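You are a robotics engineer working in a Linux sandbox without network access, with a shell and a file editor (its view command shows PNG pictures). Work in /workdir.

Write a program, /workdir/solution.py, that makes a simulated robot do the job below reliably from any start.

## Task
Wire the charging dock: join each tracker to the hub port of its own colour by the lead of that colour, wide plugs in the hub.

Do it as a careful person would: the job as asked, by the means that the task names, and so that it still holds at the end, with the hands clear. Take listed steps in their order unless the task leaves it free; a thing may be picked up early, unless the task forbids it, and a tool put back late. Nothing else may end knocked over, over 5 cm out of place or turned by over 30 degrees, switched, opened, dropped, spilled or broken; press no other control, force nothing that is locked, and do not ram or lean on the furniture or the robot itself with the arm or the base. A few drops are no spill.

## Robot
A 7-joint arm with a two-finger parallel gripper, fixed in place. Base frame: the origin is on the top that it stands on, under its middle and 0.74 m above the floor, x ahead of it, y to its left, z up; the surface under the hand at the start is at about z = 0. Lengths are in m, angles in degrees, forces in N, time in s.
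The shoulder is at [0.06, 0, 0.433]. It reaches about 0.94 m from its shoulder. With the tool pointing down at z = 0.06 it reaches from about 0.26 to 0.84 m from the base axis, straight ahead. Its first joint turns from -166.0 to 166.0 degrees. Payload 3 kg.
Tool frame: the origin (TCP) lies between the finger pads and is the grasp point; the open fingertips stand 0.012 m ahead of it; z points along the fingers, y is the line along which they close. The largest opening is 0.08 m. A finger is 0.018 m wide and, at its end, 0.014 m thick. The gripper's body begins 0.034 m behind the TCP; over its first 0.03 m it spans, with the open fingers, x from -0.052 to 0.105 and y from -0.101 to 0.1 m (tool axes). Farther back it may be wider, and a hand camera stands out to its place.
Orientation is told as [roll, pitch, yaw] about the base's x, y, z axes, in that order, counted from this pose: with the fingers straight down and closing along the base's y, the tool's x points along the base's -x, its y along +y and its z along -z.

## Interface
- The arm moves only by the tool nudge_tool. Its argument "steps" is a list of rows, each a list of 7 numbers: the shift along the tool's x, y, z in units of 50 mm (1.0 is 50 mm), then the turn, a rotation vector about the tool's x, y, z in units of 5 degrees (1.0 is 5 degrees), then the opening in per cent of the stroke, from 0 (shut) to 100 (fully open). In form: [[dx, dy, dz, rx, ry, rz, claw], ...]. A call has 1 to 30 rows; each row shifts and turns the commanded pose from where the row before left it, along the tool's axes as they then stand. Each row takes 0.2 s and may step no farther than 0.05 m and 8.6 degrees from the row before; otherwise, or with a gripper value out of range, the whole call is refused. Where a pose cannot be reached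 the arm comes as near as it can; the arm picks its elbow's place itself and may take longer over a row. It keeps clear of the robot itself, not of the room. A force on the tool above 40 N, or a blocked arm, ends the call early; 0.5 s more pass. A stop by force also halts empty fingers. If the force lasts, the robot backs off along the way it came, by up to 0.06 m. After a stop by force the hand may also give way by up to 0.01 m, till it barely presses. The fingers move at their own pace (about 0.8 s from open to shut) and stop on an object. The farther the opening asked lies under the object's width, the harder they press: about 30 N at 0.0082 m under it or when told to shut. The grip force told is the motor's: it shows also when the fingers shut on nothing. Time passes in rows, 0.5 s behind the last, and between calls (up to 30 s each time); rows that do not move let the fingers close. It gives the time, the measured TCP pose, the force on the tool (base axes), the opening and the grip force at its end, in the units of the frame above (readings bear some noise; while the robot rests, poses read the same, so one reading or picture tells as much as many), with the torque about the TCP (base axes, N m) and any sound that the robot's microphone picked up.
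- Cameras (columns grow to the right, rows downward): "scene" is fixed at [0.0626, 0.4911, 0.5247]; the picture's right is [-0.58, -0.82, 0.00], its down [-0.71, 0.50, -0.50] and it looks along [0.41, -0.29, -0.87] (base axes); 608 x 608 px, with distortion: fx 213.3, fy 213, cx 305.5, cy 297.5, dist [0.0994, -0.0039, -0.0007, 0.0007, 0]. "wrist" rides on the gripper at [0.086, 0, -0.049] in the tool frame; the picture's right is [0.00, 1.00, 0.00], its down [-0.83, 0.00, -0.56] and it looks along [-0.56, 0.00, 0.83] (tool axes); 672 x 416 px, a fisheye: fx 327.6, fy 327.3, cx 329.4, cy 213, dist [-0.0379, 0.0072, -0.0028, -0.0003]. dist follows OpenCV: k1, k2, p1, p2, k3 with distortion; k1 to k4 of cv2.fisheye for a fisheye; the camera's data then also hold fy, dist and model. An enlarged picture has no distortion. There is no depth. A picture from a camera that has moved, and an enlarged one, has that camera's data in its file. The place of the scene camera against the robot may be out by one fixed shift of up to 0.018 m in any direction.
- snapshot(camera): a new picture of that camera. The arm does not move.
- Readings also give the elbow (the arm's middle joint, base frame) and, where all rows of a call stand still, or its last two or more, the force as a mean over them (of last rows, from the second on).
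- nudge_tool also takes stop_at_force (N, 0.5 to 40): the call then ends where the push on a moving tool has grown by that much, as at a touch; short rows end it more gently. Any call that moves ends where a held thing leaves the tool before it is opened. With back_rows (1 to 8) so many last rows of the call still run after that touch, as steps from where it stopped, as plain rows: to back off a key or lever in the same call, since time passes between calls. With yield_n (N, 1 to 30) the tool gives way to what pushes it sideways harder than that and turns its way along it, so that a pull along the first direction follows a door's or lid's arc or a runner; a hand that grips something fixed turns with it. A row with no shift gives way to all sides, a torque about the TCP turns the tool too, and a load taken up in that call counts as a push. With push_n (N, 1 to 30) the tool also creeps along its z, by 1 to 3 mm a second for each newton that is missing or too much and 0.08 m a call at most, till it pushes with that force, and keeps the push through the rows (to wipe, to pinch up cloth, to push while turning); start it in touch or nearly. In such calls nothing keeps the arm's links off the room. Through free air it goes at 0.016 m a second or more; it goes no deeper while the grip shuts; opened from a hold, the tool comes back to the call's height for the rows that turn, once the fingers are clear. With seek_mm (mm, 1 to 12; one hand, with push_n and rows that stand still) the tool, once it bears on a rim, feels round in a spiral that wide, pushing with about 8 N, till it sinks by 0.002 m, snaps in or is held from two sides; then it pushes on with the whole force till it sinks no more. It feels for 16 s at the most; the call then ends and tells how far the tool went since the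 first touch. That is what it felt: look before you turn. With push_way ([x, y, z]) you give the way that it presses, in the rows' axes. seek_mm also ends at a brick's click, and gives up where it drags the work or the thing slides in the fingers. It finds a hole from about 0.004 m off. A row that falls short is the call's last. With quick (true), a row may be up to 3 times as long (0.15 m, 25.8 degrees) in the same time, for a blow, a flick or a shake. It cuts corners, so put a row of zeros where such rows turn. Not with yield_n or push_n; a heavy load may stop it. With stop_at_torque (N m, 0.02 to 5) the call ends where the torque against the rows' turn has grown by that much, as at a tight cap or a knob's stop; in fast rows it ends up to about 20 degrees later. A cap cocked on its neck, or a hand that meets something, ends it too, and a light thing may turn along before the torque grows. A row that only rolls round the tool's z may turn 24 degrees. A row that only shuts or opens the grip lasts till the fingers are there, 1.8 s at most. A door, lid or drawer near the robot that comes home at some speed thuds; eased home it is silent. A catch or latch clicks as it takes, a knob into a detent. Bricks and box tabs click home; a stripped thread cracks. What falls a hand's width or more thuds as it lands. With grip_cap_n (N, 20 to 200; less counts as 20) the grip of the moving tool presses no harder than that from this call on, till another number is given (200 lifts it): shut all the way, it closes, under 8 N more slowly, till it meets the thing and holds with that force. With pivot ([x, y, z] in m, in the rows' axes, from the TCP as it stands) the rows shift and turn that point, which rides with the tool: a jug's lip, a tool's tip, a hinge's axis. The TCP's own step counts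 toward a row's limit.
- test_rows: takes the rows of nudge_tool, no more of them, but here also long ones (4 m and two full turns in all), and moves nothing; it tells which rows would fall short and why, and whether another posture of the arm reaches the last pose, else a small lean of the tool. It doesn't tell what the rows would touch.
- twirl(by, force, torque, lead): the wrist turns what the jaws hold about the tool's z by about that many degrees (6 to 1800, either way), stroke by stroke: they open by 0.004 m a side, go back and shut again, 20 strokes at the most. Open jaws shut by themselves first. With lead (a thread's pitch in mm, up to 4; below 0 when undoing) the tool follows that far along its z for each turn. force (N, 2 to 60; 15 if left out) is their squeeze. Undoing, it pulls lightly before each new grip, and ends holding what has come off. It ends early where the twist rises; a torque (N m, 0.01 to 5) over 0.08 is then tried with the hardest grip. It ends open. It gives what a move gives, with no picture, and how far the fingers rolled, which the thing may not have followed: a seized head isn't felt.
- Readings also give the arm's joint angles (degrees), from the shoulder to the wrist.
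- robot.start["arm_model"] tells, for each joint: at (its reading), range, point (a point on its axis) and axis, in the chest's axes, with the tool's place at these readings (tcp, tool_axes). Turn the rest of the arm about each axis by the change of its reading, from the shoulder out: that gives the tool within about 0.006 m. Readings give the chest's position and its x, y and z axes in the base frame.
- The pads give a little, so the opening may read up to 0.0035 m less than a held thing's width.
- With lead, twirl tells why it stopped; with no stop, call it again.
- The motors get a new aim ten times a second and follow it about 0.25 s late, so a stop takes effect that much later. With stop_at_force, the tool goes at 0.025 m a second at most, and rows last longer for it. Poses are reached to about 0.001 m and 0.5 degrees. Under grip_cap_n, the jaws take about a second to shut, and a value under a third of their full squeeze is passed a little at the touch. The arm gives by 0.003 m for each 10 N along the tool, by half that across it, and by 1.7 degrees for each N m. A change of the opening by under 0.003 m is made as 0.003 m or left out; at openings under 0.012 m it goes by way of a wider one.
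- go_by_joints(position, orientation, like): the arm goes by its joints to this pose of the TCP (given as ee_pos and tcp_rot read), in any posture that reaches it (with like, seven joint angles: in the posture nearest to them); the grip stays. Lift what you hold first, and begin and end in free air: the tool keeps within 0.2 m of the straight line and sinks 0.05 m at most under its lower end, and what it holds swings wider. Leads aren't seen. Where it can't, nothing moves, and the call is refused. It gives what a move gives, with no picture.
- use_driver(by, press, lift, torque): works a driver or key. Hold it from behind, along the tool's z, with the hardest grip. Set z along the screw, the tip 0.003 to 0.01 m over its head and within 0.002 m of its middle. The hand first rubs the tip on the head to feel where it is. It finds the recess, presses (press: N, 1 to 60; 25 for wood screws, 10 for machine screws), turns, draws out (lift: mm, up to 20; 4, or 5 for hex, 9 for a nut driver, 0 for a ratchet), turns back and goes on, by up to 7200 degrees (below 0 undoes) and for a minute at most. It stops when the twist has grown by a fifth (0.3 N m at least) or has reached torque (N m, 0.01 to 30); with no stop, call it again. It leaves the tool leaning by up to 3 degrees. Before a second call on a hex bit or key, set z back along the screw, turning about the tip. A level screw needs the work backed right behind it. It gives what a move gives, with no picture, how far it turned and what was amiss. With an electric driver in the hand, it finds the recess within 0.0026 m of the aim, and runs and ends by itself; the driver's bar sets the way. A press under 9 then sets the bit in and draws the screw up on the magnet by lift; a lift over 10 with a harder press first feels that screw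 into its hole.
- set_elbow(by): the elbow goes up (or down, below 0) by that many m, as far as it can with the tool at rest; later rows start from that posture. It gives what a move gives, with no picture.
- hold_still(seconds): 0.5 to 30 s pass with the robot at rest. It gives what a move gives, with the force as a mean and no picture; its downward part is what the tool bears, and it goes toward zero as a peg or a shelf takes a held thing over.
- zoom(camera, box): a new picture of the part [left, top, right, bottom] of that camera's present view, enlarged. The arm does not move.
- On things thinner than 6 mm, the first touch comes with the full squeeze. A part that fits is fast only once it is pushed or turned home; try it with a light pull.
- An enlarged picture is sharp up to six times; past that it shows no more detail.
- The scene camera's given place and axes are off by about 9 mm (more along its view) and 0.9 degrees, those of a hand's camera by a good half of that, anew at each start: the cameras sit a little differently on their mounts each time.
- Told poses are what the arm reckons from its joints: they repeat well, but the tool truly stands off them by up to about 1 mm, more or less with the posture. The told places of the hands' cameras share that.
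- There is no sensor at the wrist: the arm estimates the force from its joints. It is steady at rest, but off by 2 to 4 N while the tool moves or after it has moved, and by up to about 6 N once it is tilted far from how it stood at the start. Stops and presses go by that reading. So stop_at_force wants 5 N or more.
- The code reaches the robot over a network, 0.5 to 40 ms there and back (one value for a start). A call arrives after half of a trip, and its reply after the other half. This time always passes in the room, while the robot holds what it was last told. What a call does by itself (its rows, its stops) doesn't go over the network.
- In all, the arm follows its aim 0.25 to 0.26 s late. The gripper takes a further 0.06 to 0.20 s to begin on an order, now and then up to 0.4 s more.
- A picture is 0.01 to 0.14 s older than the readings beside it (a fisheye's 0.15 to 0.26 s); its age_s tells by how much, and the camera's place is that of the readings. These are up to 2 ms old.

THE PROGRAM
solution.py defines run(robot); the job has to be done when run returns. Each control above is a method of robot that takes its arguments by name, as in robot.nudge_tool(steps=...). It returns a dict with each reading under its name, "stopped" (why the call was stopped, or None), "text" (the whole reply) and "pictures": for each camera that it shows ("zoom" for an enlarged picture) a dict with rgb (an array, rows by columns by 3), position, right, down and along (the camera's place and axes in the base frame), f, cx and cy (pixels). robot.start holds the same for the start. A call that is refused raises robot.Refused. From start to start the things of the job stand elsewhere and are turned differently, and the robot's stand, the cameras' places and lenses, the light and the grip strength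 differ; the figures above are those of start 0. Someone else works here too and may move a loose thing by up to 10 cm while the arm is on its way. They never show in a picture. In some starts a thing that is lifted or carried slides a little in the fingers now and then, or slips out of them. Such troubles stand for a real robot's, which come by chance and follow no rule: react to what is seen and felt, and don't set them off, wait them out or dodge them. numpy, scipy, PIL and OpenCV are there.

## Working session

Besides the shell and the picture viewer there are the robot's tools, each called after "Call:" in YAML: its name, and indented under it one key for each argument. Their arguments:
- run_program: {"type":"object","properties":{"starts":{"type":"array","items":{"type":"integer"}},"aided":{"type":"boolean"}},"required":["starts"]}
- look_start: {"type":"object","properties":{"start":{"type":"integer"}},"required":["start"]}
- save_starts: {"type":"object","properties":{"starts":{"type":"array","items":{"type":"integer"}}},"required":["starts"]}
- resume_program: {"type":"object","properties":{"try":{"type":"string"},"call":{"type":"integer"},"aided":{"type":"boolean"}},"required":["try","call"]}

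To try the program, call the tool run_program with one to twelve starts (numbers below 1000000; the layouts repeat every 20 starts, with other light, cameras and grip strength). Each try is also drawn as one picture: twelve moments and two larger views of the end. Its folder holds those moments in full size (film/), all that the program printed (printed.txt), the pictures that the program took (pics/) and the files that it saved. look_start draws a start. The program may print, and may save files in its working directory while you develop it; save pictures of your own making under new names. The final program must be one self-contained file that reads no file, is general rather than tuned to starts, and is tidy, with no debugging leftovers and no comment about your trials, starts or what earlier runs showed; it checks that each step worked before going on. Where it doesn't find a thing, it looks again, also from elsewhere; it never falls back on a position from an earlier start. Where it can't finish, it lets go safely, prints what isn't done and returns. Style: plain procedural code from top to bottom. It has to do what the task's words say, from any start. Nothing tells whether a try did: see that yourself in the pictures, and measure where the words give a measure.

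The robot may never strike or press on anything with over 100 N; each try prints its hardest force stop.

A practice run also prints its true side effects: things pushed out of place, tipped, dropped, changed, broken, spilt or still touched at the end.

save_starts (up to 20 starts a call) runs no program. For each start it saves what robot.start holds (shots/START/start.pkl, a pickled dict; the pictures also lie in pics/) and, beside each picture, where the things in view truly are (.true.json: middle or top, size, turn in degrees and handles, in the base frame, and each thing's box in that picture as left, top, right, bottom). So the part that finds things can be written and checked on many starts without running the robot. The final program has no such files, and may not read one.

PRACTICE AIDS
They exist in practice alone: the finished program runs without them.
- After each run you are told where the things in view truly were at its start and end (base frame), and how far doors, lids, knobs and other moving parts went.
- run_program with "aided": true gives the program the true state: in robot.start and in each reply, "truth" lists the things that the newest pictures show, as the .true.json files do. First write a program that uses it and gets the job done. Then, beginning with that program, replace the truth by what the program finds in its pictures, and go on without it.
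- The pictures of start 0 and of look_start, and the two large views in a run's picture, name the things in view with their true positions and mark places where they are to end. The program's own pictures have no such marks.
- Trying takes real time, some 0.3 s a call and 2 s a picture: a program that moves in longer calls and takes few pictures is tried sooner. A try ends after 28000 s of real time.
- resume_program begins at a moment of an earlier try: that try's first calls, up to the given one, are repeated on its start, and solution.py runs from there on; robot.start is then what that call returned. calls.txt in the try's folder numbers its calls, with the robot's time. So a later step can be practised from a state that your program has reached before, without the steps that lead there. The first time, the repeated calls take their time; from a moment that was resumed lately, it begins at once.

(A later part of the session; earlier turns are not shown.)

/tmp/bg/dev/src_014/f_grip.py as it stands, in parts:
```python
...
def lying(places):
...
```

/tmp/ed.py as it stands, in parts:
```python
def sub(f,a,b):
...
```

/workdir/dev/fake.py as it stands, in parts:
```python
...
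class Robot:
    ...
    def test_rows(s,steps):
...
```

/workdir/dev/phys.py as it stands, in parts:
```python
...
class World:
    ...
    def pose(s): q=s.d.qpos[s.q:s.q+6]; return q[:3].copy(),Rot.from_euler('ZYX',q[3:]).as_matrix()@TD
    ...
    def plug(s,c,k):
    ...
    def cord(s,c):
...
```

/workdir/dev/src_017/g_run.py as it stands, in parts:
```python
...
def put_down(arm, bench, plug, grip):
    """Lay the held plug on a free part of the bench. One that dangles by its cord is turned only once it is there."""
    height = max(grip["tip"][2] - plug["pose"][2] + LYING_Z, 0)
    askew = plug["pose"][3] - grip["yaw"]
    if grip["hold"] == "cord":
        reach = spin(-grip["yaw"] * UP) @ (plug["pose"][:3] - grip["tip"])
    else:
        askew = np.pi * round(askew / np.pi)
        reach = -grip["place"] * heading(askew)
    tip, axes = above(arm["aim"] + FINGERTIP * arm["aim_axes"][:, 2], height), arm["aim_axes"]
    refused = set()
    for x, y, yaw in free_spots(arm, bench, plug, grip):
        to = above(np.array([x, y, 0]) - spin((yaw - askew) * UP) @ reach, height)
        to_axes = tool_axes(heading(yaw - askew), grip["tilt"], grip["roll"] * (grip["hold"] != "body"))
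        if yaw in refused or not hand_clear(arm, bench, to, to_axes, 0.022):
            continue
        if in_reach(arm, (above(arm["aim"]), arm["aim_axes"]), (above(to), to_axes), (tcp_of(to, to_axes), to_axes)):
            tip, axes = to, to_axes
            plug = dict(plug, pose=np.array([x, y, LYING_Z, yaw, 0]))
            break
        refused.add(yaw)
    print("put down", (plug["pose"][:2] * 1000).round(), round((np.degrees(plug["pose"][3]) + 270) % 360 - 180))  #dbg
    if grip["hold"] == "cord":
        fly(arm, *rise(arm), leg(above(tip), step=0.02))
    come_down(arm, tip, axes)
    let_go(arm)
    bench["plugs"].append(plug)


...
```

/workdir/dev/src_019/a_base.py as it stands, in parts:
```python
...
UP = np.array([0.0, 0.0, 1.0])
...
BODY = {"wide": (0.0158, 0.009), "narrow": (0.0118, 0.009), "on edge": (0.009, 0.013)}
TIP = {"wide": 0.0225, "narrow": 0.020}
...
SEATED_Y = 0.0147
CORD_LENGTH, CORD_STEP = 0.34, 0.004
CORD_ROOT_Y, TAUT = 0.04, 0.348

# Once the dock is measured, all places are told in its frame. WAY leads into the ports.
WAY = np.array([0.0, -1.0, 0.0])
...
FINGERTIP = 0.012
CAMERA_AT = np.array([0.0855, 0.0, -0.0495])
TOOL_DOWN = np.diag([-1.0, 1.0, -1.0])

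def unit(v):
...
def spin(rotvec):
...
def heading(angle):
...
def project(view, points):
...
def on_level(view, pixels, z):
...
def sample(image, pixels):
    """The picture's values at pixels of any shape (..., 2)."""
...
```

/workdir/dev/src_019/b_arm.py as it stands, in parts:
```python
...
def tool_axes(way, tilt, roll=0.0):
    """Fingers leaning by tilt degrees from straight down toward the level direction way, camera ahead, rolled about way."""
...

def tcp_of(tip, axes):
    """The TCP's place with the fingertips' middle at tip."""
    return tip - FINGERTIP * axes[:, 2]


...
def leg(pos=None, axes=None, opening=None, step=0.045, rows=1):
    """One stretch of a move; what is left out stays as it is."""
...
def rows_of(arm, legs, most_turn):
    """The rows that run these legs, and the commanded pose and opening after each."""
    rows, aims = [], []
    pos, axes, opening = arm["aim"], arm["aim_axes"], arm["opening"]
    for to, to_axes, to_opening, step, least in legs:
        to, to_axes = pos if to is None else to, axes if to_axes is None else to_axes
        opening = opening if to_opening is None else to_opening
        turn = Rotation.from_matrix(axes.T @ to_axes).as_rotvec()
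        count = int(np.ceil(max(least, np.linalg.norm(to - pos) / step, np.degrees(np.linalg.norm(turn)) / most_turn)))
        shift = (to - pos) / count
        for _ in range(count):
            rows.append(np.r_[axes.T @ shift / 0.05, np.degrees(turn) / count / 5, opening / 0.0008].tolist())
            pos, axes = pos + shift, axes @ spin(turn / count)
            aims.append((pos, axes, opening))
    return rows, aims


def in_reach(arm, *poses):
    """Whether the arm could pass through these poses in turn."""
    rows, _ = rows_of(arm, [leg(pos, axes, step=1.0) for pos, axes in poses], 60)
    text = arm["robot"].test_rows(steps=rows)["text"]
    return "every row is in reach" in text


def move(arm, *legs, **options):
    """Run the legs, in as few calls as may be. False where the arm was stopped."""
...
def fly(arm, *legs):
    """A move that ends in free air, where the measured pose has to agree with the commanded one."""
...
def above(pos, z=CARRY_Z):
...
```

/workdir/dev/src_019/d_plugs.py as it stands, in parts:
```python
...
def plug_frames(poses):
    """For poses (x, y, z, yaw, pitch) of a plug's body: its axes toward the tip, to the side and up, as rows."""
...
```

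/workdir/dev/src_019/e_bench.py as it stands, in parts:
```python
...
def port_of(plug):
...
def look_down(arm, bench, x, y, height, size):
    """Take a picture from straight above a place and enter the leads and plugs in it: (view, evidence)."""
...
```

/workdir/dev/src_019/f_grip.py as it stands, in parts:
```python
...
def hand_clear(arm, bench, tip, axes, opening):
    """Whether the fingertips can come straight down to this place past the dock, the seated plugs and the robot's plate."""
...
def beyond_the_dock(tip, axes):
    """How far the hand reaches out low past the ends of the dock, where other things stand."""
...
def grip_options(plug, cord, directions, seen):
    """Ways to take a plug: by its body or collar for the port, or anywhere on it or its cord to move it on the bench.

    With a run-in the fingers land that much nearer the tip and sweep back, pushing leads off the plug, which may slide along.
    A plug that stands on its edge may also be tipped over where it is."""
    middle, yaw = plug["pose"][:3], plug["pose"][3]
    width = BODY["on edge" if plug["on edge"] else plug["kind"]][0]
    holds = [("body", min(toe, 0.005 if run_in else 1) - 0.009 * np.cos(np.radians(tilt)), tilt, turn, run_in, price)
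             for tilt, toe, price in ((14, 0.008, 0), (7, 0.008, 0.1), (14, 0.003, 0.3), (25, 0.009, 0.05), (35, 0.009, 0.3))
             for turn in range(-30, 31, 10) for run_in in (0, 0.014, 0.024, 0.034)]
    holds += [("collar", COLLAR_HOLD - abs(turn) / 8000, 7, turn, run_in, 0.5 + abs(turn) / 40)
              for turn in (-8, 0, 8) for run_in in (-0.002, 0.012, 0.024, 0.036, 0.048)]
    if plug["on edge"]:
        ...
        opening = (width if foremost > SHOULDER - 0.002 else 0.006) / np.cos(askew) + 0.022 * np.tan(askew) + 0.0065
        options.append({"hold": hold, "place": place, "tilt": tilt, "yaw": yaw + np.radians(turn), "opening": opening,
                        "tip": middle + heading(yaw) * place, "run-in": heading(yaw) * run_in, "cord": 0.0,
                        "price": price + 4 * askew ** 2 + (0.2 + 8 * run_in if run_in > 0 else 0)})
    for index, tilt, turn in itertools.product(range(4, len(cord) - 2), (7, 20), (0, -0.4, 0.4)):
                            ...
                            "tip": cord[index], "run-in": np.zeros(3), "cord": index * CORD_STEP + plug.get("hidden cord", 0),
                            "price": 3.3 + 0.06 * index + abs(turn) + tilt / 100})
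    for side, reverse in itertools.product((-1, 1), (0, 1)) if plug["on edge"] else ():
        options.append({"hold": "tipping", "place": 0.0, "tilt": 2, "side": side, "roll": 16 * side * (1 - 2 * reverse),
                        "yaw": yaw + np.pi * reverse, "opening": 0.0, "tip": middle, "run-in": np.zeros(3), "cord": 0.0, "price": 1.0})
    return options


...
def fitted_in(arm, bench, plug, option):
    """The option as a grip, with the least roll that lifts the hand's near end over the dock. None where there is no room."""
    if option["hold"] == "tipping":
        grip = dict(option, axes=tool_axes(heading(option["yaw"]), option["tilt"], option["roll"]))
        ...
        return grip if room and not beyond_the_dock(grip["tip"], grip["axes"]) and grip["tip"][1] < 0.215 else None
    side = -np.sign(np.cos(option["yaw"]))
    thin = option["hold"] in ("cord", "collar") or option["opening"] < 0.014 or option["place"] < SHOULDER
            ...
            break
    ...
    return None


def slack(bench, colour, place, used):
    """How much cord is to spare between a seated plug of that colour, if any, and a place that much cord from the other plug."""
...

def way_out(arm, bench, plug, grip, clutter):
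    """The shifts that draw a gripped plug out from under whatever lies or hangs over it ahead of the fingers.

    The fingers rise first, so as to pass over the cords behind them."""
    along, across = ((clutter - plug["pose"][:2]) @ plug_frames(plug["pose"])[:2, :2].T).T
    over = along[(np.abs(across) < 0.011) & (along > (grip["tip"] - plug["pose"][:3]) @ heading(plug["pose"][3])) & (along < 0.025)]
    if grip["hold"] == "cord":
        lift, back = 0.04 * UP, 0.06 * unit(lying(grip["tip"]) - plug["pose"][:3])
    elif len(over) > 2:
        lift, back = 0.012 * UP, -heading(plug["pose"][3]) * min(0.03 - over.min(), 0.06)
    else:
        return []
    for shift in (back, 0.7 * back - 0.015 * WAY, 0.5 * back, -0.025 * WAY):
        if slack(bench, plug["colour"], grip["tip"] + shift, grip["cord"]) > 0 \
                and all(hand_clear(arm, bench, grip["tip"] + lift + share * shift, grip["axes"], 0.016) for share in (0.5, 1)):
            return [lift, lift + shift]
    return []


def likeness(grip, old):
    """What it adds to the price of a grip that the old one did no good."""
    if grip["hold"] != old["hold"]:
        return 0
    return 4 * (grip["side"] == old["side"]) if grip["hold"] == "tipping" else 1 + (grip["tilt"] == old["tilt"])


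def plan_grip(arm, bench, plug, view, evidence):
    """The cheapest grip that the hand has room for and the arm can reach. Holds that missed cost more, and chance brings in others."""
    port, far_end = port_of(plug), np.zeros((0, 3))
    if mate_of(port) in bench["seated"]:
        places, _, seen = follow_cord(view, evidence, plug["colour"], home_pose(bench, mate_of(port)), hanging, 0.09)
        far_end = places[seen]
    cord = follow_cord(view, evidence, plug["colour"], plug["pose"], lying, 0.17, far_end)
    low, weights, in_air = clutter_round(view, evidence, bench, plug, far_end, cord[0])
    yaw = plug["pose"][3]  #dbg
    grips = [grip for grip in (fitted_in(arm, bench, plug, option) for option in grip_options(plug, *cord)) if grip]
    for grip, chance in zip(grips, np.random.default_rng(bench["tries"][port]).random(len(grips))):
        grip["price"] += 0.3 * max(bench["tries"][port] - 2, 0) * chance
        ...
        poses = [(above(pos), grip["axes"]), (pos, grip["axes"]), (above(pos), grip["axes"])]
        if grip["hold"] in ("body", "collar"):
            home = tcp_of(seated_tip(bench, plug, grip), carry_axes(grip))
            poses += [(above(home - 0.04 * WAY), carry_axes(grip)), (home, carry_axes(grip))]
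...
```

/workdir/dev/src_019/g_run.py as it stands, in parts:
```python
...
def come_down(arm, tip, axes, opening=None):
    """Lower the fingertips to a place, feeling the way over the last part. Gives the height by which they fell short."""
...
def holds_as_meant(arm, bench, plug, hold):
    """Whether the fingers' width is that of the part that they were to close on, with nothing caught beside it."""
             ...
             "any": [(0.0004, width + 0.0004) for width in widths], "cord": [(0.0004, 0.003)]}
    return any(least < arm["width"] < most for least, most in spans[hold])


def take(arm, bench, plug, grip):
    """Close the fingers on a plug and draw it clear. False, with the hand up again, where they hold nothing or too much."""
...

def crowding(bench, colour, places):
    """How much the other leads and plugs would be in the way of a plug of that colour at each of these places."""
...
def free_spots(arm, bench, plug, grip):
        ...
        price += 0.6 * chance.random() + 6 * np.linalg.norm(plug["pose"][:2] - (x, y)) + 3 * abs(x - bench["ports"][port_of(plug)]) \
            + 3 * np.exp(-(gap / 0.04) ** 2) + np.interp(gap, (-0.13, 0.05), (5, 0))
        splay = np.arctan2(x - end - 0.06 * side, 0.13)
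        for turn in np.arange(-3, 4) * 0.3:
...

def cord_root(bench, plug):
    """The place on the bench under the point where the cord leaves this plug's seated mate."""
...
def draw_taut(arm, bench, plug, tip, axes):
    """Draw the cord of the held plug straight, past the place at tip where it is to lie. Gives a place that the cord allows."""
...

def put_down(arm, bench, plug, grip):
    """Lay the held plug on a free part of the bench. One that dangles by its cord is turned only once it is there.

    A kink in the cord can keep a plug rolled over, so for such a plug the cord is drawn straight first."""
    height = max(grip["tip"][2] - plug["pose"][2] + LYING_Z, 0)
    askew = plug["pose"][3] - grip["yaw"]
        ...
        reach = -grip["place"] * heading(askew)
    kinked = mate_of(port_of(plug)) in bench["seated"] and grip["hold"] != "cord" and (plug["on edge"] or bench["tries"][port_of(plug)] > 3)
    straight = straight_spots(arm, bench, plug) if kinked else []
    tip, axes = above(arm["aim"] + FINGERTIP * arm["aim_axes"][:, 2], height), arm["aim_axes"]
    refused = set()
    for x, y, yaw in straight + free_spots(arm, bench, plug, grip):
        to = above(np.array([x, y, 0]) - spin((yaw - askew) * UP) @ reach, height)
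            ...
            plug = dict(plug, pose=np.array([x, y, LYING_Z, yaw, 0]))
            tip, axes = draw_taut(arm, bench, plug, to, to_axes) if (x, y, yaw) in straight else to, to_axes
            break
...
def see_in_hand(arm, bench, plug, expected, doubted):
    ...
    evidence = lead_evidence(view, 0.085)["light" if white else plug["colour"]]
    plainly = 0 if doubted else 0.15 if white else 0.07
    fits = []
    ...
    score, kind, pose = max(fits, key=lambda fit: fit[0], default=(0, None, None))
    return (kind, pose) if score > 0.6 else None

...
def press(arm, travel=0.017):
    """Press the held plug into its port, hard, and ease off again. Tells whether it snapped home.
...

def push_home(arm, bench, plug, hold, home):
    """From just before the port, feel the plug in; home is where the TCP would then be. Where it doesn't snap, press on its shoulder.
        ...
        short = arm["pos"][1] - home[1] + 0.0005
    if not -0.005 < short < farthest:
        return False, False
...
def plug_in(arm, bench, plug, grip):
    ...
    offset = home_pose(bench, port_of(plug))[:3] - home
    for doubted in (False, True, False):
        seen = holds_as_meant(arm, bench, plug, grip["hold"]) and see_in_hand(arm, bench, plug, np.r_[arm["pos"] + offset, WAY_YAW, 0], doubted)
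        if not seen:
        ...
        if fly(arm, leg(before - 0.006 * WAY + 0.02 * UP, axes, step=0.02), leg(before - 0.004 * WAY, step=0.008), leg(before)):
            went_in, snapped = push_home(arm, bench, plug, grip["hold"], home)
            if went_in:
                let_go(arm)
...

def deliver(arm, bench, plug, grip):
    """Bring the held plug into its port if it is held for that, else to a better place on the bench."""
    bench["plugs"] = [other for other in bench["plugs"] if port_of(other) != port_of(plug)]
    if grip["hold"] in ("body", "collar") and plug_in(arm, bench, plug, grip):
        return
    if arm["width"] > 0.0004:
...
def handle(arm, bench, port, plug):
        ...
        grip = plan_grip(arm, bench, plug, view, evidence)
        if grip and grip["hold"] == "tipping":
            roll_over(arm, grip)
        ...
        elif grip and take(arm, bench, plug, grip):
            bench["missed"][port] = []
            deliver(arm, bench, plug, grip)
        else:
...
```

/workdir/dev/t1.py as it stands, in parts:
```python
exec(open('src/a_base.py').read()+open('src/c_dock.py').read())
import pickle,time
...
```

```bash
cd /workdir; grep -n "def bearing\|def tool_axes" src/*.py; cat > /tmp/e1.py <<'E'
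import sys,re; sys.path.insert(0,'/tmp')
from ed import sub
A,B,F,G='src/a_base.py','src/b_arm.py','src/f_grip.py','src/g_run.py'
def cut(f,a,b,new=''):
    s=open(f).read(); i=s.index(a); j=s.index(b,i); open(f,'w').write(s[:i]+new+s[j:])
sub(A,'CORD_ROOT_Y, TAUT = 0.04, 0.348\n','')
sub(A,'TOOL_DOWN =','FINGER_THICKNESS = 0.014\nTOOL_DOWN =')
sub(B,'def tcp_of(','''def bearing(axes):
    """How far the hand is turned from facing along WAY. The wrist's end stops lie near half a turn."""
    return np.arctan2(axes[0, 0], -axes[1, 0])


def tcp_of(''')
cut(B,'        turn = Rotation.from_matrix(axes.T @ to_axes)','    return rows, aims','''        halfway = [((pos + to) / 2, tool_axes(WAY, 14))] if abs(bearing(to_axes) - bearing(axes)) > 3 else []
        for end, end_axes in halfway + [(to, to_axes)]:
            turn = Rotation.from_matrix(axes.T @ end_axes).as_rotvec()
            count = int(np.ceil(max(least, np.linalg.norm(end - pos) / step, np.degrees(np.linalg.norm(turn)) / most_turn)))
            shift = (end - pos) / count
            for _ in range(count):
                rows.append(np.r_[axes.T @ shift / 0.05, np.degrees(turn) / count / 5, opening / 0.0008].tolist())
                pos, axes = pos + shift, axes @ spin(turn / count)
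                aims.append((pos, axes, opening))
''')
sub(B,'''    rows, _ = rows_of(arm, [leg(pos, axes, step=1.0) for pos, axes in poses], 60)
    text = arm["robot"].test_rows(steps=rows)["text"]
    return "every row is in reach" in text''','''    if any(abs(bearing(axes)) > 2.8 for _, axes in poses):
        return False
    rows, _ = rows_of(arm, [leg(pos, axes, step=1.0) for pos, axes in poses], 60)
    return "every row is in reach" in arm["robot"].test_rows(steps=rows)["text"]''')
# grips
sub(F,'A plug that stands on its edge may also be tipped over where it is.','A plug that stands on its edge is taken for the port by rolling it flat to one side.')
sub(F,'''"price": 3.3 + 0.06 * index + abs(turn) + tilt / 100})''','''"stretch": cord[index - 2:index + 3], "price": 3.3 + 0.06 * index + abs(turn) + tilt / 100})''')
cut(F,'    for side, reverse in itertools.product','    return options','''    for side in (-1, 1) if plug["on edge"] else ():
        gap, aside = BODY[plug["kind"]][0] + 0.0015, side * np.cross(UP, heading(yaw))
        options.append({"hold": "rolling", "place": -0.001, "tilt": 2, "roll": 16 * side, "yaw": yaw, "opening": gap,
                        "tip": middle - 0.001 * heading(yaw) - (gap / 2 + 0.001) * aside, "run-in": np.zeros(3), "cord": 0.0,
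                        "draw": 1.1 * gap * aside, "price": 0.5})
''')
cut(F,'    if option["hold"] == "tipping":','    side = -np.sign','''    if option["hold"] == "rolling":
        grip = dict(option, axes=tool_axes(heading(option["yaw"]), option["tilt"], option["roll"]))
        room = all(hand_clear(arm, bench, tip, grip["axes"], grip["opening"]) and not beyond_the_dock(tip, grip["axes"]) and tip[1] < 0.225
                   for tip in (grip["tip"], grip["tip"] + grip["draw"]))
        return grip if room else None
''')
sub(F,'''    return 4 * (grip["side"] == old["side"]) if grip["hold"] == "tipping" else 1 + (grip["tilt"] == old["tilt"])''',
'''    telling = "roll" if grip["hold"] == "rolling" else "tilt"
    return 1 + (grip[telling] == old[telling])''')
sub(F,'''        if grip["hold"] in ("body", "collar"):
            home''','''        if grip["hold"] not in ("any", "cord"):
            home''')
cut(F,'def way_out','def likeness','''def way_out(arm, bench, plug, grip, clutter):
    """The shifts that draw a gripped plug out from under the dock's face and whatever lies or hangs over it ahead of the fingers.

    The fingers rise before the long part, so as to pass over the cords behind them."""
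    middle, way = plug["pose"][:3], heading(plug["pose"][3])
    along, across = ((clutter - middle[:2]) @ plug_frames(plug["pose"])[:2, :2].T).T
    over = along[(np.abs(across) < 0.011) & (along > (grip["tip"] - middle) @ way) & (along < 0.025)]
    under = max(0.005 - middle[1] - TIP[plug["kind"]] * way[1], 0.0)
    first = [0.001 * UP - under * WAY] if under else []
    if grip["hold"] == "cord":
        lift, back = 0.04 * UP, 0.06 * unit(lying(grip["tip"]) - middle)
    elif len(over) > 2:
        lift, back = 0.012 * UP - under * WAY, -way * min(0.03 - over.min(), 0.06)
    else:
        return first
    for shift in (back, 0.7 * back - 0.015 * WAY, 0.5 * back, -0.025 * WAY):
        if slack(bench, plug["colour"], grip["tip"] + shift, grip["cord"]) > 0 \\
                and all(hand_clear(arm, bench, grip["tip"] + lift + share * shift, grip["axes"], 0.016) for share in (0.5, 1)):
            return first + [lift, lift + shift]
    return first


def follow_arch(arm, bench, plug, grip, view):
    """A cord may arch over other leads. A second picture, from aside, tells how high it passes, and the grip is moved there."""
    aside = unit(np.cross(UP, grip["stretch"][-1] - grip["stretch"][0]))
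    x, y, _ = grip["tip"] + 0.045 * aside * np.sign((grip["tip"] - view["centre"]) @ aside)
    other, evidence = look_down(arm, bench, x, np.clip(y, 0.06, 0.19), 0.21, 330)
    soft = cv2.GaussianBlur(evidence["cords"][plug["colour"]], (0, 0), 0.0008 * other["focal"] / other["centre"][2])
    stretches = np.array([on_level(view, project(view, grip["stretch"]), z) for z in np.arange(0.002, 0.05, 0.002)])
    scores = sample(soft, project(other, stretches)).mean(1)
    best = np.argmax(scores - 4 * stretches[:, 0, 2])
    print("arch", round(scores[best], 2), ((stretches[best, 2] - grip["tip"]) * 1000).round())  #dbg
    if scores[best] > 0.4:
        grip["tip"] = above(stretches[best, 2], max(grip["tip"][2], stretches[best, 2, 2] - 0.011))


''')
# run
cut(G,'def take(','def crowding','''def roll_flat(arm, grip):
    """Roll a plug off its edge and into the gap between the fingers, where its cord can't twist it back.

    The higher finger's edge stands on the plug and draws it aside and down, till the lower finger is on the bench."""
    level = tool_axes(heading(grip["yaw"]), grip["tilt"])
    top = arm["aim"] + FINGERTIP * arm["aim_axes"][:, 2] - 0.002 * UP
    low = above(top + grip["draw"], (grip["opening"] / 2 + FINGER_THICKNESS) * np.sin(np.radians(abs(grip["roll"]))) - 0.002)
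    move(arm, *[leg(tcp_of(tip, grip["axes"]), grip["axes"], step=0.002) for tip in (top, top + grip["draw"] / 2, low)],
         leg(tcp_of(above(low, -0.0005), level), level, rows=4), stop_at_force=22)


def take(arm, bench, plug, grip):
    """Close the fingers on a plug and draw it clear. False, with the hand up again, where they hold nothing or too much."""
    left = come_down(arm, grip["tip"] + grip["run-in"], grip["axes"], grip["opening"])
    sweeps = np.linalg.norm(grip["run-in"]) > 0.005
    if left < (0.016 if grip["hold"] == "rolling" else (0.002 if sweeps else 0.0045) * (1 if bench["tries"][port_of(plug)] < 4 else 3)):
        if grip["hold"] == "rolling":
            roll_flat(arm, grip)
        elif grip["run-in"].any():
            move(arm, leg(tcp_of(grip["tip"], grip["axes"]) + UP * max(left, 0), grip["axes"], step=0.005), stop_at_force=10)
        move(arm, leg(opening=0))
        grip["tip"] = arm["pos"] + FINGERTIP * arm["axes"][:, 2]
        if grip["hold"] in ("body", "any") and abs(arm["width"] - 0.0084) < 0.0006:
            plug["on edge"], grip["hold"] = True, "any"
        if grip["hold"] == "rolling" and holds_as_meant(arm, bench, plug, "body"):
            grip["hold"] = "body"
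        if holds_as_meant(arm, bench, plug, grip["hold"]):
            if move(arm, *[leg(arm["aim"] + shift, step=0.005) for shift in grip["way out"]], stop_at_force=10):
                return True
        print("take failed", round(left * 1000, 1), arm["width"])  #dbg
        move(arm, leg(opening=max(grip["opening"], arm["width"] + 0.004)))
    else: print("take failed", round(left * 1000, 1))  #dbg
    fly(arm, leg(arm["aim"] + 0.014 * UP, step=0.007), leg(above(arm["aim"]), step=0.02))
    return False


''')
sub(G,'for least, most in spans[hold])','for least, most in spans.get(hold, ()))')
cut(G,'def cord_root','def put_down')
cut(G,'    """Lay the held plug on a free','    height = max','''    """Lay the held plug on a free part of the bench. One that dangles by its cord is turned only once it is there."""
''')
cut(G,'    kinked =','    tip, axes = above(arm')
sub(G,'in straight + free_spots','in free_spots')
sub(G,'''            tip, axes = draw_taut(arm, bench, plug, to, to_axes) if (x, y, yaw) in straight else to, to_axes''','''            tip, axes = to, to_axes''')
sub(G,'''+ np.interp(gap, (-0.13, 0.05), (5, 0))
''','''+ np.interp(gap, (-0.13, 0.05), (5, 0)) + 3 * (plug["on edge"] and y < 0.1)
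''')
sub(G,'0.15 if white else 0.07','0.3 if white else 0.07')
sub(G,'return (kind, pose) if score > 0.6 else None','return (kind, pose) if score > 0.6 and abs(pose[4]) < 0.3 else None')
cut(G,'def push_home','    if not -0.005 < short < farthest','''def push_home(arm, bench, plug, hold, home, unsure):
    """From just before the port, press the plug in; home is where the TCP would then be. Where it doesn't snap, press on its shoulder.

    Where its line is unsure it feels for the port first. One that doesn't sink then may yet sit in a stiff port's mouth.
    Tells whether the plug went in, and whether it was heard to snap."""
    farthest, axes = TIP[plug["kind"]] - SEATED_Y - 0.002, arm["aim_axes"]
    if unsure:
        move(arm, leg(rows=3), push_n=25, seek_mm=3.5, push_way=(axes.T @ WAY).tolist())
        arm["aim"], arm["aim_axes"] = arm["pos"], arm["axes"]
        short = arm["pos"][1] - home[1]
        print("seek", arm["heard"], round(short * 1000, 1), arm["reply"].get("the tool went since the first touch"))  #dbg
        if "snap" in arm["heard"] or short < -0.005:
            return short > -0.005, short > -0.005
        if short > farthest - 0.0005:
            move(arm, leg(home - short * WAY, axes, step=0.001))
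    if press(arm, arm["aim"][1] - home[1] + (0.004 if hold == "body" else 0.012)):
        return True, True
    short = arm["pos"][1] - home[1] + 0.0005
    print("short", round(short * 1000, 1))  #dbg
''')
sub(G,'    for doubted in (False, True, False):','    for attempt in range(3):')
sub(G,'WAY_YAW, 0], doubted)','WAY_YAW, 0], attempt == 1)')
sub(G,'grip["hold"], home)\n','grip["hold"], home, attempt > 0 or abs(pose[4]) > 0.03)\n')
cut(G,'        if grip and grip["hold"] == "tipping":','            bench["missed"][port] = []\n            deliver','''        if grip and grip["hold"] == "cord":
            follow_arch(arm, bench, plug, grip, view)
        if grip and take(arm, bench, plug, grip):
''')
sub(G,'''            deliver(arm, bench, plug, grip)
        else:
            bench["missed"][port].append(grip)
''','''            deliver(arm, bench, plug, grip)
        else:
            bench["missed"][port].append(grip)
            bench["moved"] = port if grip and grip["hold"] == "rolling" else None
''')
E
python3 /tmp/e1.py; dev/mk.sh; sed -n '/^def push_home/,/^def deliver/p' src/g_run.py; grep -n "bearing\|tool_axes\|camera_to" src/c_dock.py
```

```text
src/b_arm.py:5:def tool_axes(way, tilt, roll=0.0):
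1544 solution.py
def push_home(arm, bench, plug, hold, home, unsure):
    """From just before the port, press the plug in; home is where the TCP would then be. Where it doesn't snap, press on its shoulder.

    Where its line is unsure it feels for the port first. One that doesn't sink then may yet sit in a stiff port's mouth.
    Tells whether the plug went in, and whether it was heard to snap."""
    farthest, axes = TIP[plug["kind"]] - SEATED_Y - 0.002, arm["aim_axes"]
    if unsure:
        move(arm, leg(rows=3), push_n=25, seek_mm=3.5, push_way=(axes.T @ WAY).tolist())
        arm["aim"], arm["aim_axes"] = arm["pos"], arm["axes"]
        short = arm["pos"][1] - home[1]
        print("seek", arm["heard"], round(short * 1000, 1), arm["reply"].get("the tool went since the first touch"))  #dbg
        if "snap" in arm["heard"] or short < -0.005:
            return short > -0.005, short > -0.005
        if short > farthest - 0.0005:
            move(arm, leg(home - short * WAY, axes, step=0.001))
    if press(arm, arm["aim"][1] - home[1] + (0.004 if hold == "body" else 0.012)):
        return True, True
    short = arm["pos"][1] - home[1] + 0.0005
    print("short", round(short * 1000, 1))  #dbg
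    if not -0.005 < short < farthest:
        return False, False
    if hold == "body":
        grip = collar_grip(arm, bench, home_pose(bench, port_of(plug)) + (0, farthest, 0, 0, 0))
        move(arm, leg(opening=arm["width"] + 0.004))
        move(arm, leg(tcp_of(grip["tip"], grip["axes"]), grip["axes"], step=0.007), leg(rows=2), leg(opening=0))
    return True, holds_as_meant(arm, bench, plug, "collar") and press(arm)


def plug_in(arm, bench, plug, grip):
    """Carry the held plug to its port, push it home, let go and look. False, still holding it, where it didn't go in."""
    axes = carry_axes(grip)
    home = tcp_of(seated_tip(bench, plug, grip), axes)
    if not carry(arm, bench, above(home - 0.04 * WAY), axes):
        return False
    offset = home_pose(bench, port_of(plug))[:3] - home
    for attempt in range(3):
        seen = holds_as_meant(arm, bench, plug, grip["hold"]) and see_in_hand(arm, bench, plug, np.r_[arm["pos"] + offset, WAY_YAW, 0], attempt == 1)
        if not seen:
            plug["on edge"] = grip["hold"] == "collar"
            return False
        plug["kind"], pose = seen
        lined_up = line_up(arm, bench, port_of(plug), pose)
        if not lined_up:
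            return False
        home, axes, offset = lined_up
        before = home - WAY * (TIP[plug["kind"]] - SEATED_Y + 0.0025)
        if fly(arm, leg(before - 0.006 * WAY + 0.02 * UP, axes, step=0.02), leg(before - 0.004 * WAY, step=0.008), leg(before)):
            went_in, snapped = push_home(arm, bench, plug, grip["hold"], home, attempt > 0 or abs(pose[4]) > 0.03)
            if went_in:
                let_go(arm)
                bench["limits"][port_of(plug)] = 0.0
                confirm_seat(arm, bench, port_of(plug), snapped)
                return True
        fly(arm, leg(before - 0.004 * WAY, axes, step=0.006), leg(above(home - 0.04 * WAY), step=0.02), leg())
    return False


def deliver(arm, bench, plug, grip):
157:    bearing = np.arctan2(arm["pos"][1], arm["pos"][0])
159:        camera_to(arm, heading(bearing + turn) * 0.45 + UP * 0.35, heading(bearing + turn - 2.6), 34)
172:        camera_to(arm, hub["middle"] + heading(hub["yaw"]) * aside + 0.19 * back, way, max(14, slant + 16))
192:        camera_to(arm, dock_points(pose, [x, 0.12, 0.185]), way, 58)
```

```bash
cd /workdir && ls && wc -l src/* && ls dev && cat dev/mk.sh
```

```text
MUJOCO_LOG.TXT
__pycache__
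dev
pics
runs
shots
solution.py
src
start0
  152 src/a_base.py
  120 src/b_arm.py
  214 src/c_dock.py
  203 src/d_plugs.py
  215 src/e_bench.py
  230 src/f_grip.py
  375 src/g_run.py
 1509 total
a.png
b.png
ba0.py
ba1.py
cal.py
cv.py
det.py
e1.py
e10.py
e2.py
e3.py
e4.py
e5.py
e6.py
e7.py
e8.py
e9.py
ex1.py
fake.py
ff.py
fit.py
flat.py
fv.sh
harness.py
hub.py
ih2.py
ih3.py
inhand.py
ins.py
ins2.py
lay.py
layouts.pkl
lib0.py
load.py
m_scene0.png
m_scene1.png
m_wrist0.png
m_wrist1.png
mk.sh
mont.py
ord.sh
phys.py
pl0.py
pl1.py
rp.py
rs.sh
rv.sh
show.py
src_013
src_014
src_015
src_017
src_018
src_019
stub.py
sv.py
t1.py
t10.py
t2.py
t3.py
t4.py
t5.py
t6.py
t7.py
t8.py
t9.py
top0.py
tr.py
x0.py
x1.py
x2.py
y0.py
y1.py
zm.py
#!/bin/bash
cd /workdir; cat src/[a-z]_*.py "$@" dev/harness.py > solution.py; python3 -m py_compile solution.py && wc -l solution.py
```

```bash
cd /workdir && cat src/a_base.py src/b_arm.py
```

```text
"""Wire the charging dock: each lead joins the hub port and the tracker of its colour."""
import functools
import itertools

import cv2
import numpy as np
from scipy import ndimage
from scipy.optimize import least_squares, linear_sum_assignment
from scipy.spatial.transform import Rotation

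UP = np.array([0.0, 0.0, 1.0])
COLOURS = ("red", "yellow", "green", "blue", "white")
HUES = {"red": 3.0, "yellow": 52.0, "green": 125.0, "blue": 217.0}

# The dock's build, in its own frame: x along it, y out of the ports' face, z up from the bench.
HUB_PITCH = 0.029
HUB_TOP = 0.0562
LABEL_WIDTH = 0.0222
TOP_LABEL_Y = (-0.0019, -0.0226)
FRONT_LABEL_Z = (0.0448, 0.0532)
PORT_Z = 0.034
RIMS = {"wide": (0.0139, 0.0063), "narrow": (0.0097, 0.0043)}
FIRST_TRACKER, TRACKER_PITCH = 0.118, 0.072

# The plugs' build: the body's width and thickness, the tip's lead on the body's middle, and where that middle rests.
BODY = {"wide": (0.0158, 0.009), "narrow": (0.0118, 0.009), "on edge": (0.009, 0.013)}
TIP = {"wide": 0.0225, "narrow": 0.020}
SHOULDER = -0.013
COLLAR_HOLD = SHOULDER - 0.0106
COLLAR_END = -0.0225
LYING_Z = 0.0045
SEATED_Y = 0.0147
CORD_LENGTH, CORD_STEP = 0.34, 0.004

# Once the dock is measured, all places are told in its frame. WAY leads into the ports.
WAY = np.array([0.0, -1.0, 0.0])
WAY_YAW = -np.pi / 2
NOSE_UP = np.cross(WAY, UP)
CARRY_Z = 0.09
MAP_CORNER, MAP_CELL, MAP_SHAPE = np.array([-0.42, 0.0]), 0.001, (300, 840)

# How much it matters to catch a bit of a loose cord, of a plug, or of a cord that is plugged in.
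LOOSE, THICK, TIED = 0.24, 0.48, 0.6
MOST_TRIES, MOST_RESEATS, MOST_STEPS = 20, 9, 160

# The robot's build: the corner of the plate that it stands on, and its hand in the tool frame.
PLATE_CORNER = np.array([0.156, 0.221, 0.101])
FINGERTIP = 0.012
CAMERA_AT = np.array([0.0855, 0.0, -0.0495])
FINGER_THICKNESS = 0.014
TOOL_DOWN = np.diag([-1.0, 1.0, -1.0])


def unit(v):
    return v / (np.linalg.norm(v, axis=-1, keepdims=True) + 1e-12)


def spin(rotvec):
    return Rotation.from_rotvec(rotvec).as_matrix()


def heading(angle):
    return np.array([np.cos(angle), np.sin(angle), 0.0])


def angle_between(a, b):
    return np.degrees(np.linalg.norm(Rotation.from_matrix(a.T @ b).as_rotvec()))


# ---------------------------------------------------------------- cameras

def make_view(picture, mount=None):
    """A picture with its camera; mount holds the shift, turn and focal error found by calibration."""
    view = dict(picture)
    view["told_axes"] = Rotation.from_matrix(np.array([picture[k] for k in ("right", "down", "along")]).T).as_matrix()
    return mounted(view, np.zeros(7) if mount is None else mount)


def mounted(view, mount):
    told = view["told_axes"]
    return dict(view, axes=told @ spin(mount[3:6]), centre=view["position"] + told @ mount[:3],
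                focal=view["f"] * (1 + mount[6]))


def lens_radius(view, tangent):
    """Distance from the picture's middle, in focal lengths, of a ray that has this tangent."""
    k = view.get("dist")
    if k is None:
        return tangent
    if view["model"] == "fisheye":
        a = np.arctan(tangent)
        return a * np.polyval([k[3], k[2], k[1], k[0], 1.0], a * a)
    return tangent * np.polyval([k[1], k[0], 1.0], tangent * tangent)


def project(view, points):
    q = (points - view["centre"]) @ view["axes"]
    xy = q[..., :2] / np.maximum(q[..., 2:], 1e-3)
    if view.get("dist") is not None:
        r = np.linalg.norm(xy, axis=-1, keepdims=True) + 1e-9
        xy = xy * lens_radius(view, r) / r
    return xy * view["focal"] + [view["cx"], view["cy"]]


def rays(view, pixels):
    xy = (np.asarray(pixels, float) - [view["cx"], view["cy"]]) / view["focal"]
    if view.get("dist") is not None:
        tangents = np.tan(np.linspace(0, 1.3 if view["model"] == "fisheye" else 1.15, 400))
        r = np.linalg.norm(xy, axis=-1, keepdims=True) + 1e-9
        xy = xy * np.interp(r, lens_radius(view, tangents), tangents) / r
    return np.concatenate([xy, np.ones_like(xy[..., :1])], -1) @ view["axes"].T


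def on_level(view, pixels, z):
    d = rays(view, pixels)
    return view["centre"] + d * (z - view["centre"][2]) / np.minimum(d[..., 2:], -1e-3)


def in_picture(view, pixels, margin=4):
    rows, columns = view["rgb"].shape[:2]
    return (pixels.min(-1) > margin) & (pixels[..., 0] < columns - margin) & (pixels[..., 1] < rows - margin)


def sample(image, pixels):
    """The picture's values at pixels of any shape (..., 2)."""
    flat = pixels.reshape(-1, 2).astype(np.float32)
    padded = np.resize(flat, (len(flat) // 1024 + 1, 1024, 2))
    values = cv2.remap(image, padded[..., 0], padded[..., 1], cv2.INTER_LINEAR, borderMode=cv2.BORDER_REPLICATE)
    return values.reshape(-1, *image.shape[2:])[:len(flat)].reshape(pixels.shape[:-1] + image.shape[2:])


def balanced(rgb):
    """The picture without its colour cast, as floats. What was burnt out stays white."""
    image = rgb.astype(np.float32)
    some = image[::6, ::6].reshape(-1, 3)
    top = some.max(1)
    grey = some[(top > 50) & (top < 250) & (some.min(1) > 0.65 * top)]
    if len(grey) > 50:
        cast = np.median(grey / grey.mean(1, keepdims=True), axis=0)
        image = np.minimum(image * (cast.max() / cast), 255)
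    return image


def hue_and_strength(image):
    """The hue and saturation of a balanced picture. Yellow pales where red and green are both burnt out, so there it counts double."""
    hue, strength, value = cv2.split(cv2.cvtColor(image, cv2.COLOR_RGB2HSV))
    burnt = np.clip((image[..., :2].min(-1) - 240) / 12, 0, 1)
    return hue, np.maximum(strength, np.minimum(strength * (1 + burnt), 0.45)) * np.clip(value / 40, 0, 1)


def near_hue(hue, colour):
    return np.abs((hue - HUES[colour] + 180) % 360 - 180) < 24


# ---------------------------------------------------------------- the arm

def tool_axes(way, tilt, roll=0.0):
    """Fingers leaning by tilt degrees from straight down toward the level direction way, camera ahead, rolled about way."""
    t = np.radians(tilt)
    x, z = way * np.cos(t) + UP * np.sin(t), way * np.sin(t) - UP * np.cos(t)
    return spin(way * np.radians(roll)) @ np.array([x, np.cross(z, x), z]).T


def bearing(axes):
    """How far the hand is turned from facing along WAY. The wrist's end stops lie near half a turn."""
    return np.arctan2(axes[0, 0], -axes[1, 0])


def tcp_of(tip, axes):
    """The TCP's place with the fingertips' middle at tip."""
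    return tip - FINGERTIP * axes[:, 2]


def note(arm, reply):
    """Keep the readings of a reply, in the frame that the arm works in."""
    arm["reply"] = reply
    arm["pos"] = (np.array(reply["ee_pos"], float) - arm["origin"]) @ arm["frame"]
    arm["axes"] = arm["frame"].T @ Rotation.from_euler("xyz", reply["tcp_rot"], degrees=True).as_matrix() @ TOOL_DOWN
    arm["width"] = reply["gripper_width"]
    arm["popped"] |= "pop" in str(reply.get("heard", ""))
    if reply["stopped"] or "aim" not in arm:
        arm["aim"], arm["aim_axes"] = arm["pos"], arm["axes"]
    return reply


def work_from(arm, origin, frame):
    """Leave the base frame for one with this origin and these axes."""
    arm["aim"], arm["aim_axes"] = (arm["aim"] - origin) @ frame, frame.T @ arm["aim_axes"]
    arm["origin"], arm["frame"] = origin, frame
    note(arm, arm["reply"])


def leg(pos=None, axes=None, opening=None, step=0.045, rows=1):
    """One stretch of a move; what is left out stays as it is."""
    return pos, axes, opening, step, rows


def rows_of(arm, legs, most_turn):
    """The rows that run these legs, and the commanded pose and opening after each."""
    rows, aims = [], []
    pos, axes, opening = arm["aim"], arm["aim_axes"], arm["opening"]
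    for to, to_axes, to_opening, step, least in legs:
        to, to_axes = pos if to is None else to, axes if to_axes is None else to_axes
        opening = opening if to_opening is None else to_opening
        halfway = [((pos + to) / 2, tool_axes(WAY, 14))] if abs(bearing(to_axes) - bearing(axes)) > 3 else []
        for end, end_axes in halfway + [(to, to_axes)]:
            turn = Rotation.from_matrix(axes.T @ end_axes).as_rotvec()
            count = int(np.ceil(max(least, np.linalg.norm(end - pos) / step, np.degrees(np.linalg.norm(turn)) / most_turn)))
            shift = (end - pos) / count
            for _ in range(count):
                rows.append(np.r_[axes.T @ shift / 0.05, np.degrees(turn) / count / 5, opening / 0.0008].tolist())
                pos, axes = pos + shift, axes @ spin(turn / count)
                aims.append((pos, axes, opening))
    return rows, aims


def in_reach(arm, *poses):
    """Whether the arm could pass through these poses in turn."""
    if any(abs(bearing(axes)) > 2.8 for _, axes in poses):
        return False
    rows, _ = rows_of(arm, [leg(pos, axes, step=1.0) for pos, axes in poses], 60)
    return "every row is in reach" in arm["robot"].test_rows(steps=rows)["text"]


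def move(arm, *legs, **options):
    """Run the legs, in as few calls as may be. False where the arm was stopped."""
    rows, aims = rows_of(arm, legs, 8.3)
    arm["heard"] = ""
    for first in range(0, len(rows), 30):
        arm["aim"], arm["aim_axes"], arm["opening"] = aims[min(first + 30, len(rows)) - 1]
        reply = note(arm, arm["robot"].nudge_tool(steps=rows[first:first + 30], **options))
        arm["heard"] += str(reply.get("heard", ""))
        if reply["stopped"]:
            return False
    return True


def fly(arm, *legs):
    """A move that ends in free air, where the measured pose has to agree with the commanded one."""
    done = move(arm, *legs)
    arrived = np.linalg.norm(arm["pos"] - arm["aim"]) < 0.004 and angle_between(arm["axes"], arm["aim_axes"]) < 2.5
    share = 0.6 if arrived else 1.0
    arm["aim"] = arm["aim"] + share * (arm["pos"] - arm["aim"])
    arm["aim_axes"] = arm["aim_axes"] @ spin(share * Rotation.from_matrix(arm["aim_axes"].T @ arm["axes"]).as_rotvec())
    return done and arrived


def above(pos, z=CARRY_Z):
    return np.array([pos[0], pos[1], z])


def rise(arm):
    """The legs, if any, that bring the hand straight up to where it may travel."""
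    return [leg(above(arm["aim"]), step=0.025)] if arm["aim"][2] < CARRY_Z - 0.01 else []


def look(arm, size=None, middle=(330, 208)):
    """A picture from the hand: the whole of it, or a square of that size enlarged."""
    if size is None:
        picture = arm["robot"].snapshot(camera="wrist")["pictures"]["wrist"]
    else:
        left, top = int(np.clip(middle[0] - size / 2, 0, 672 - size)), int(np.clip(middle[1] - size / 2, 0, 416 - size))
        picture = arm["robot"].zoom(camera="wrist", box=[left, top, left + size, top + size])["pictures"]["zoom"]
    view = make_view(picture, arm["mount"])
    return dict(view, centre=(view["centre"] - arm["origin"]) @ arm["frame"], axes=arm["frame"].T @ view["axes"],
                tool=arm["pos"], tool_axes=arm["axes"])


def camera_to(arm, place, way, tilt):
    """Bring the hand's camera to that place and let the arm come to rest."""
    axes = tool_axes(way, tilt)
    return fly(arm, *rise(arm), leg(place - axes @ CAMERA_AT, axes), leg())
```

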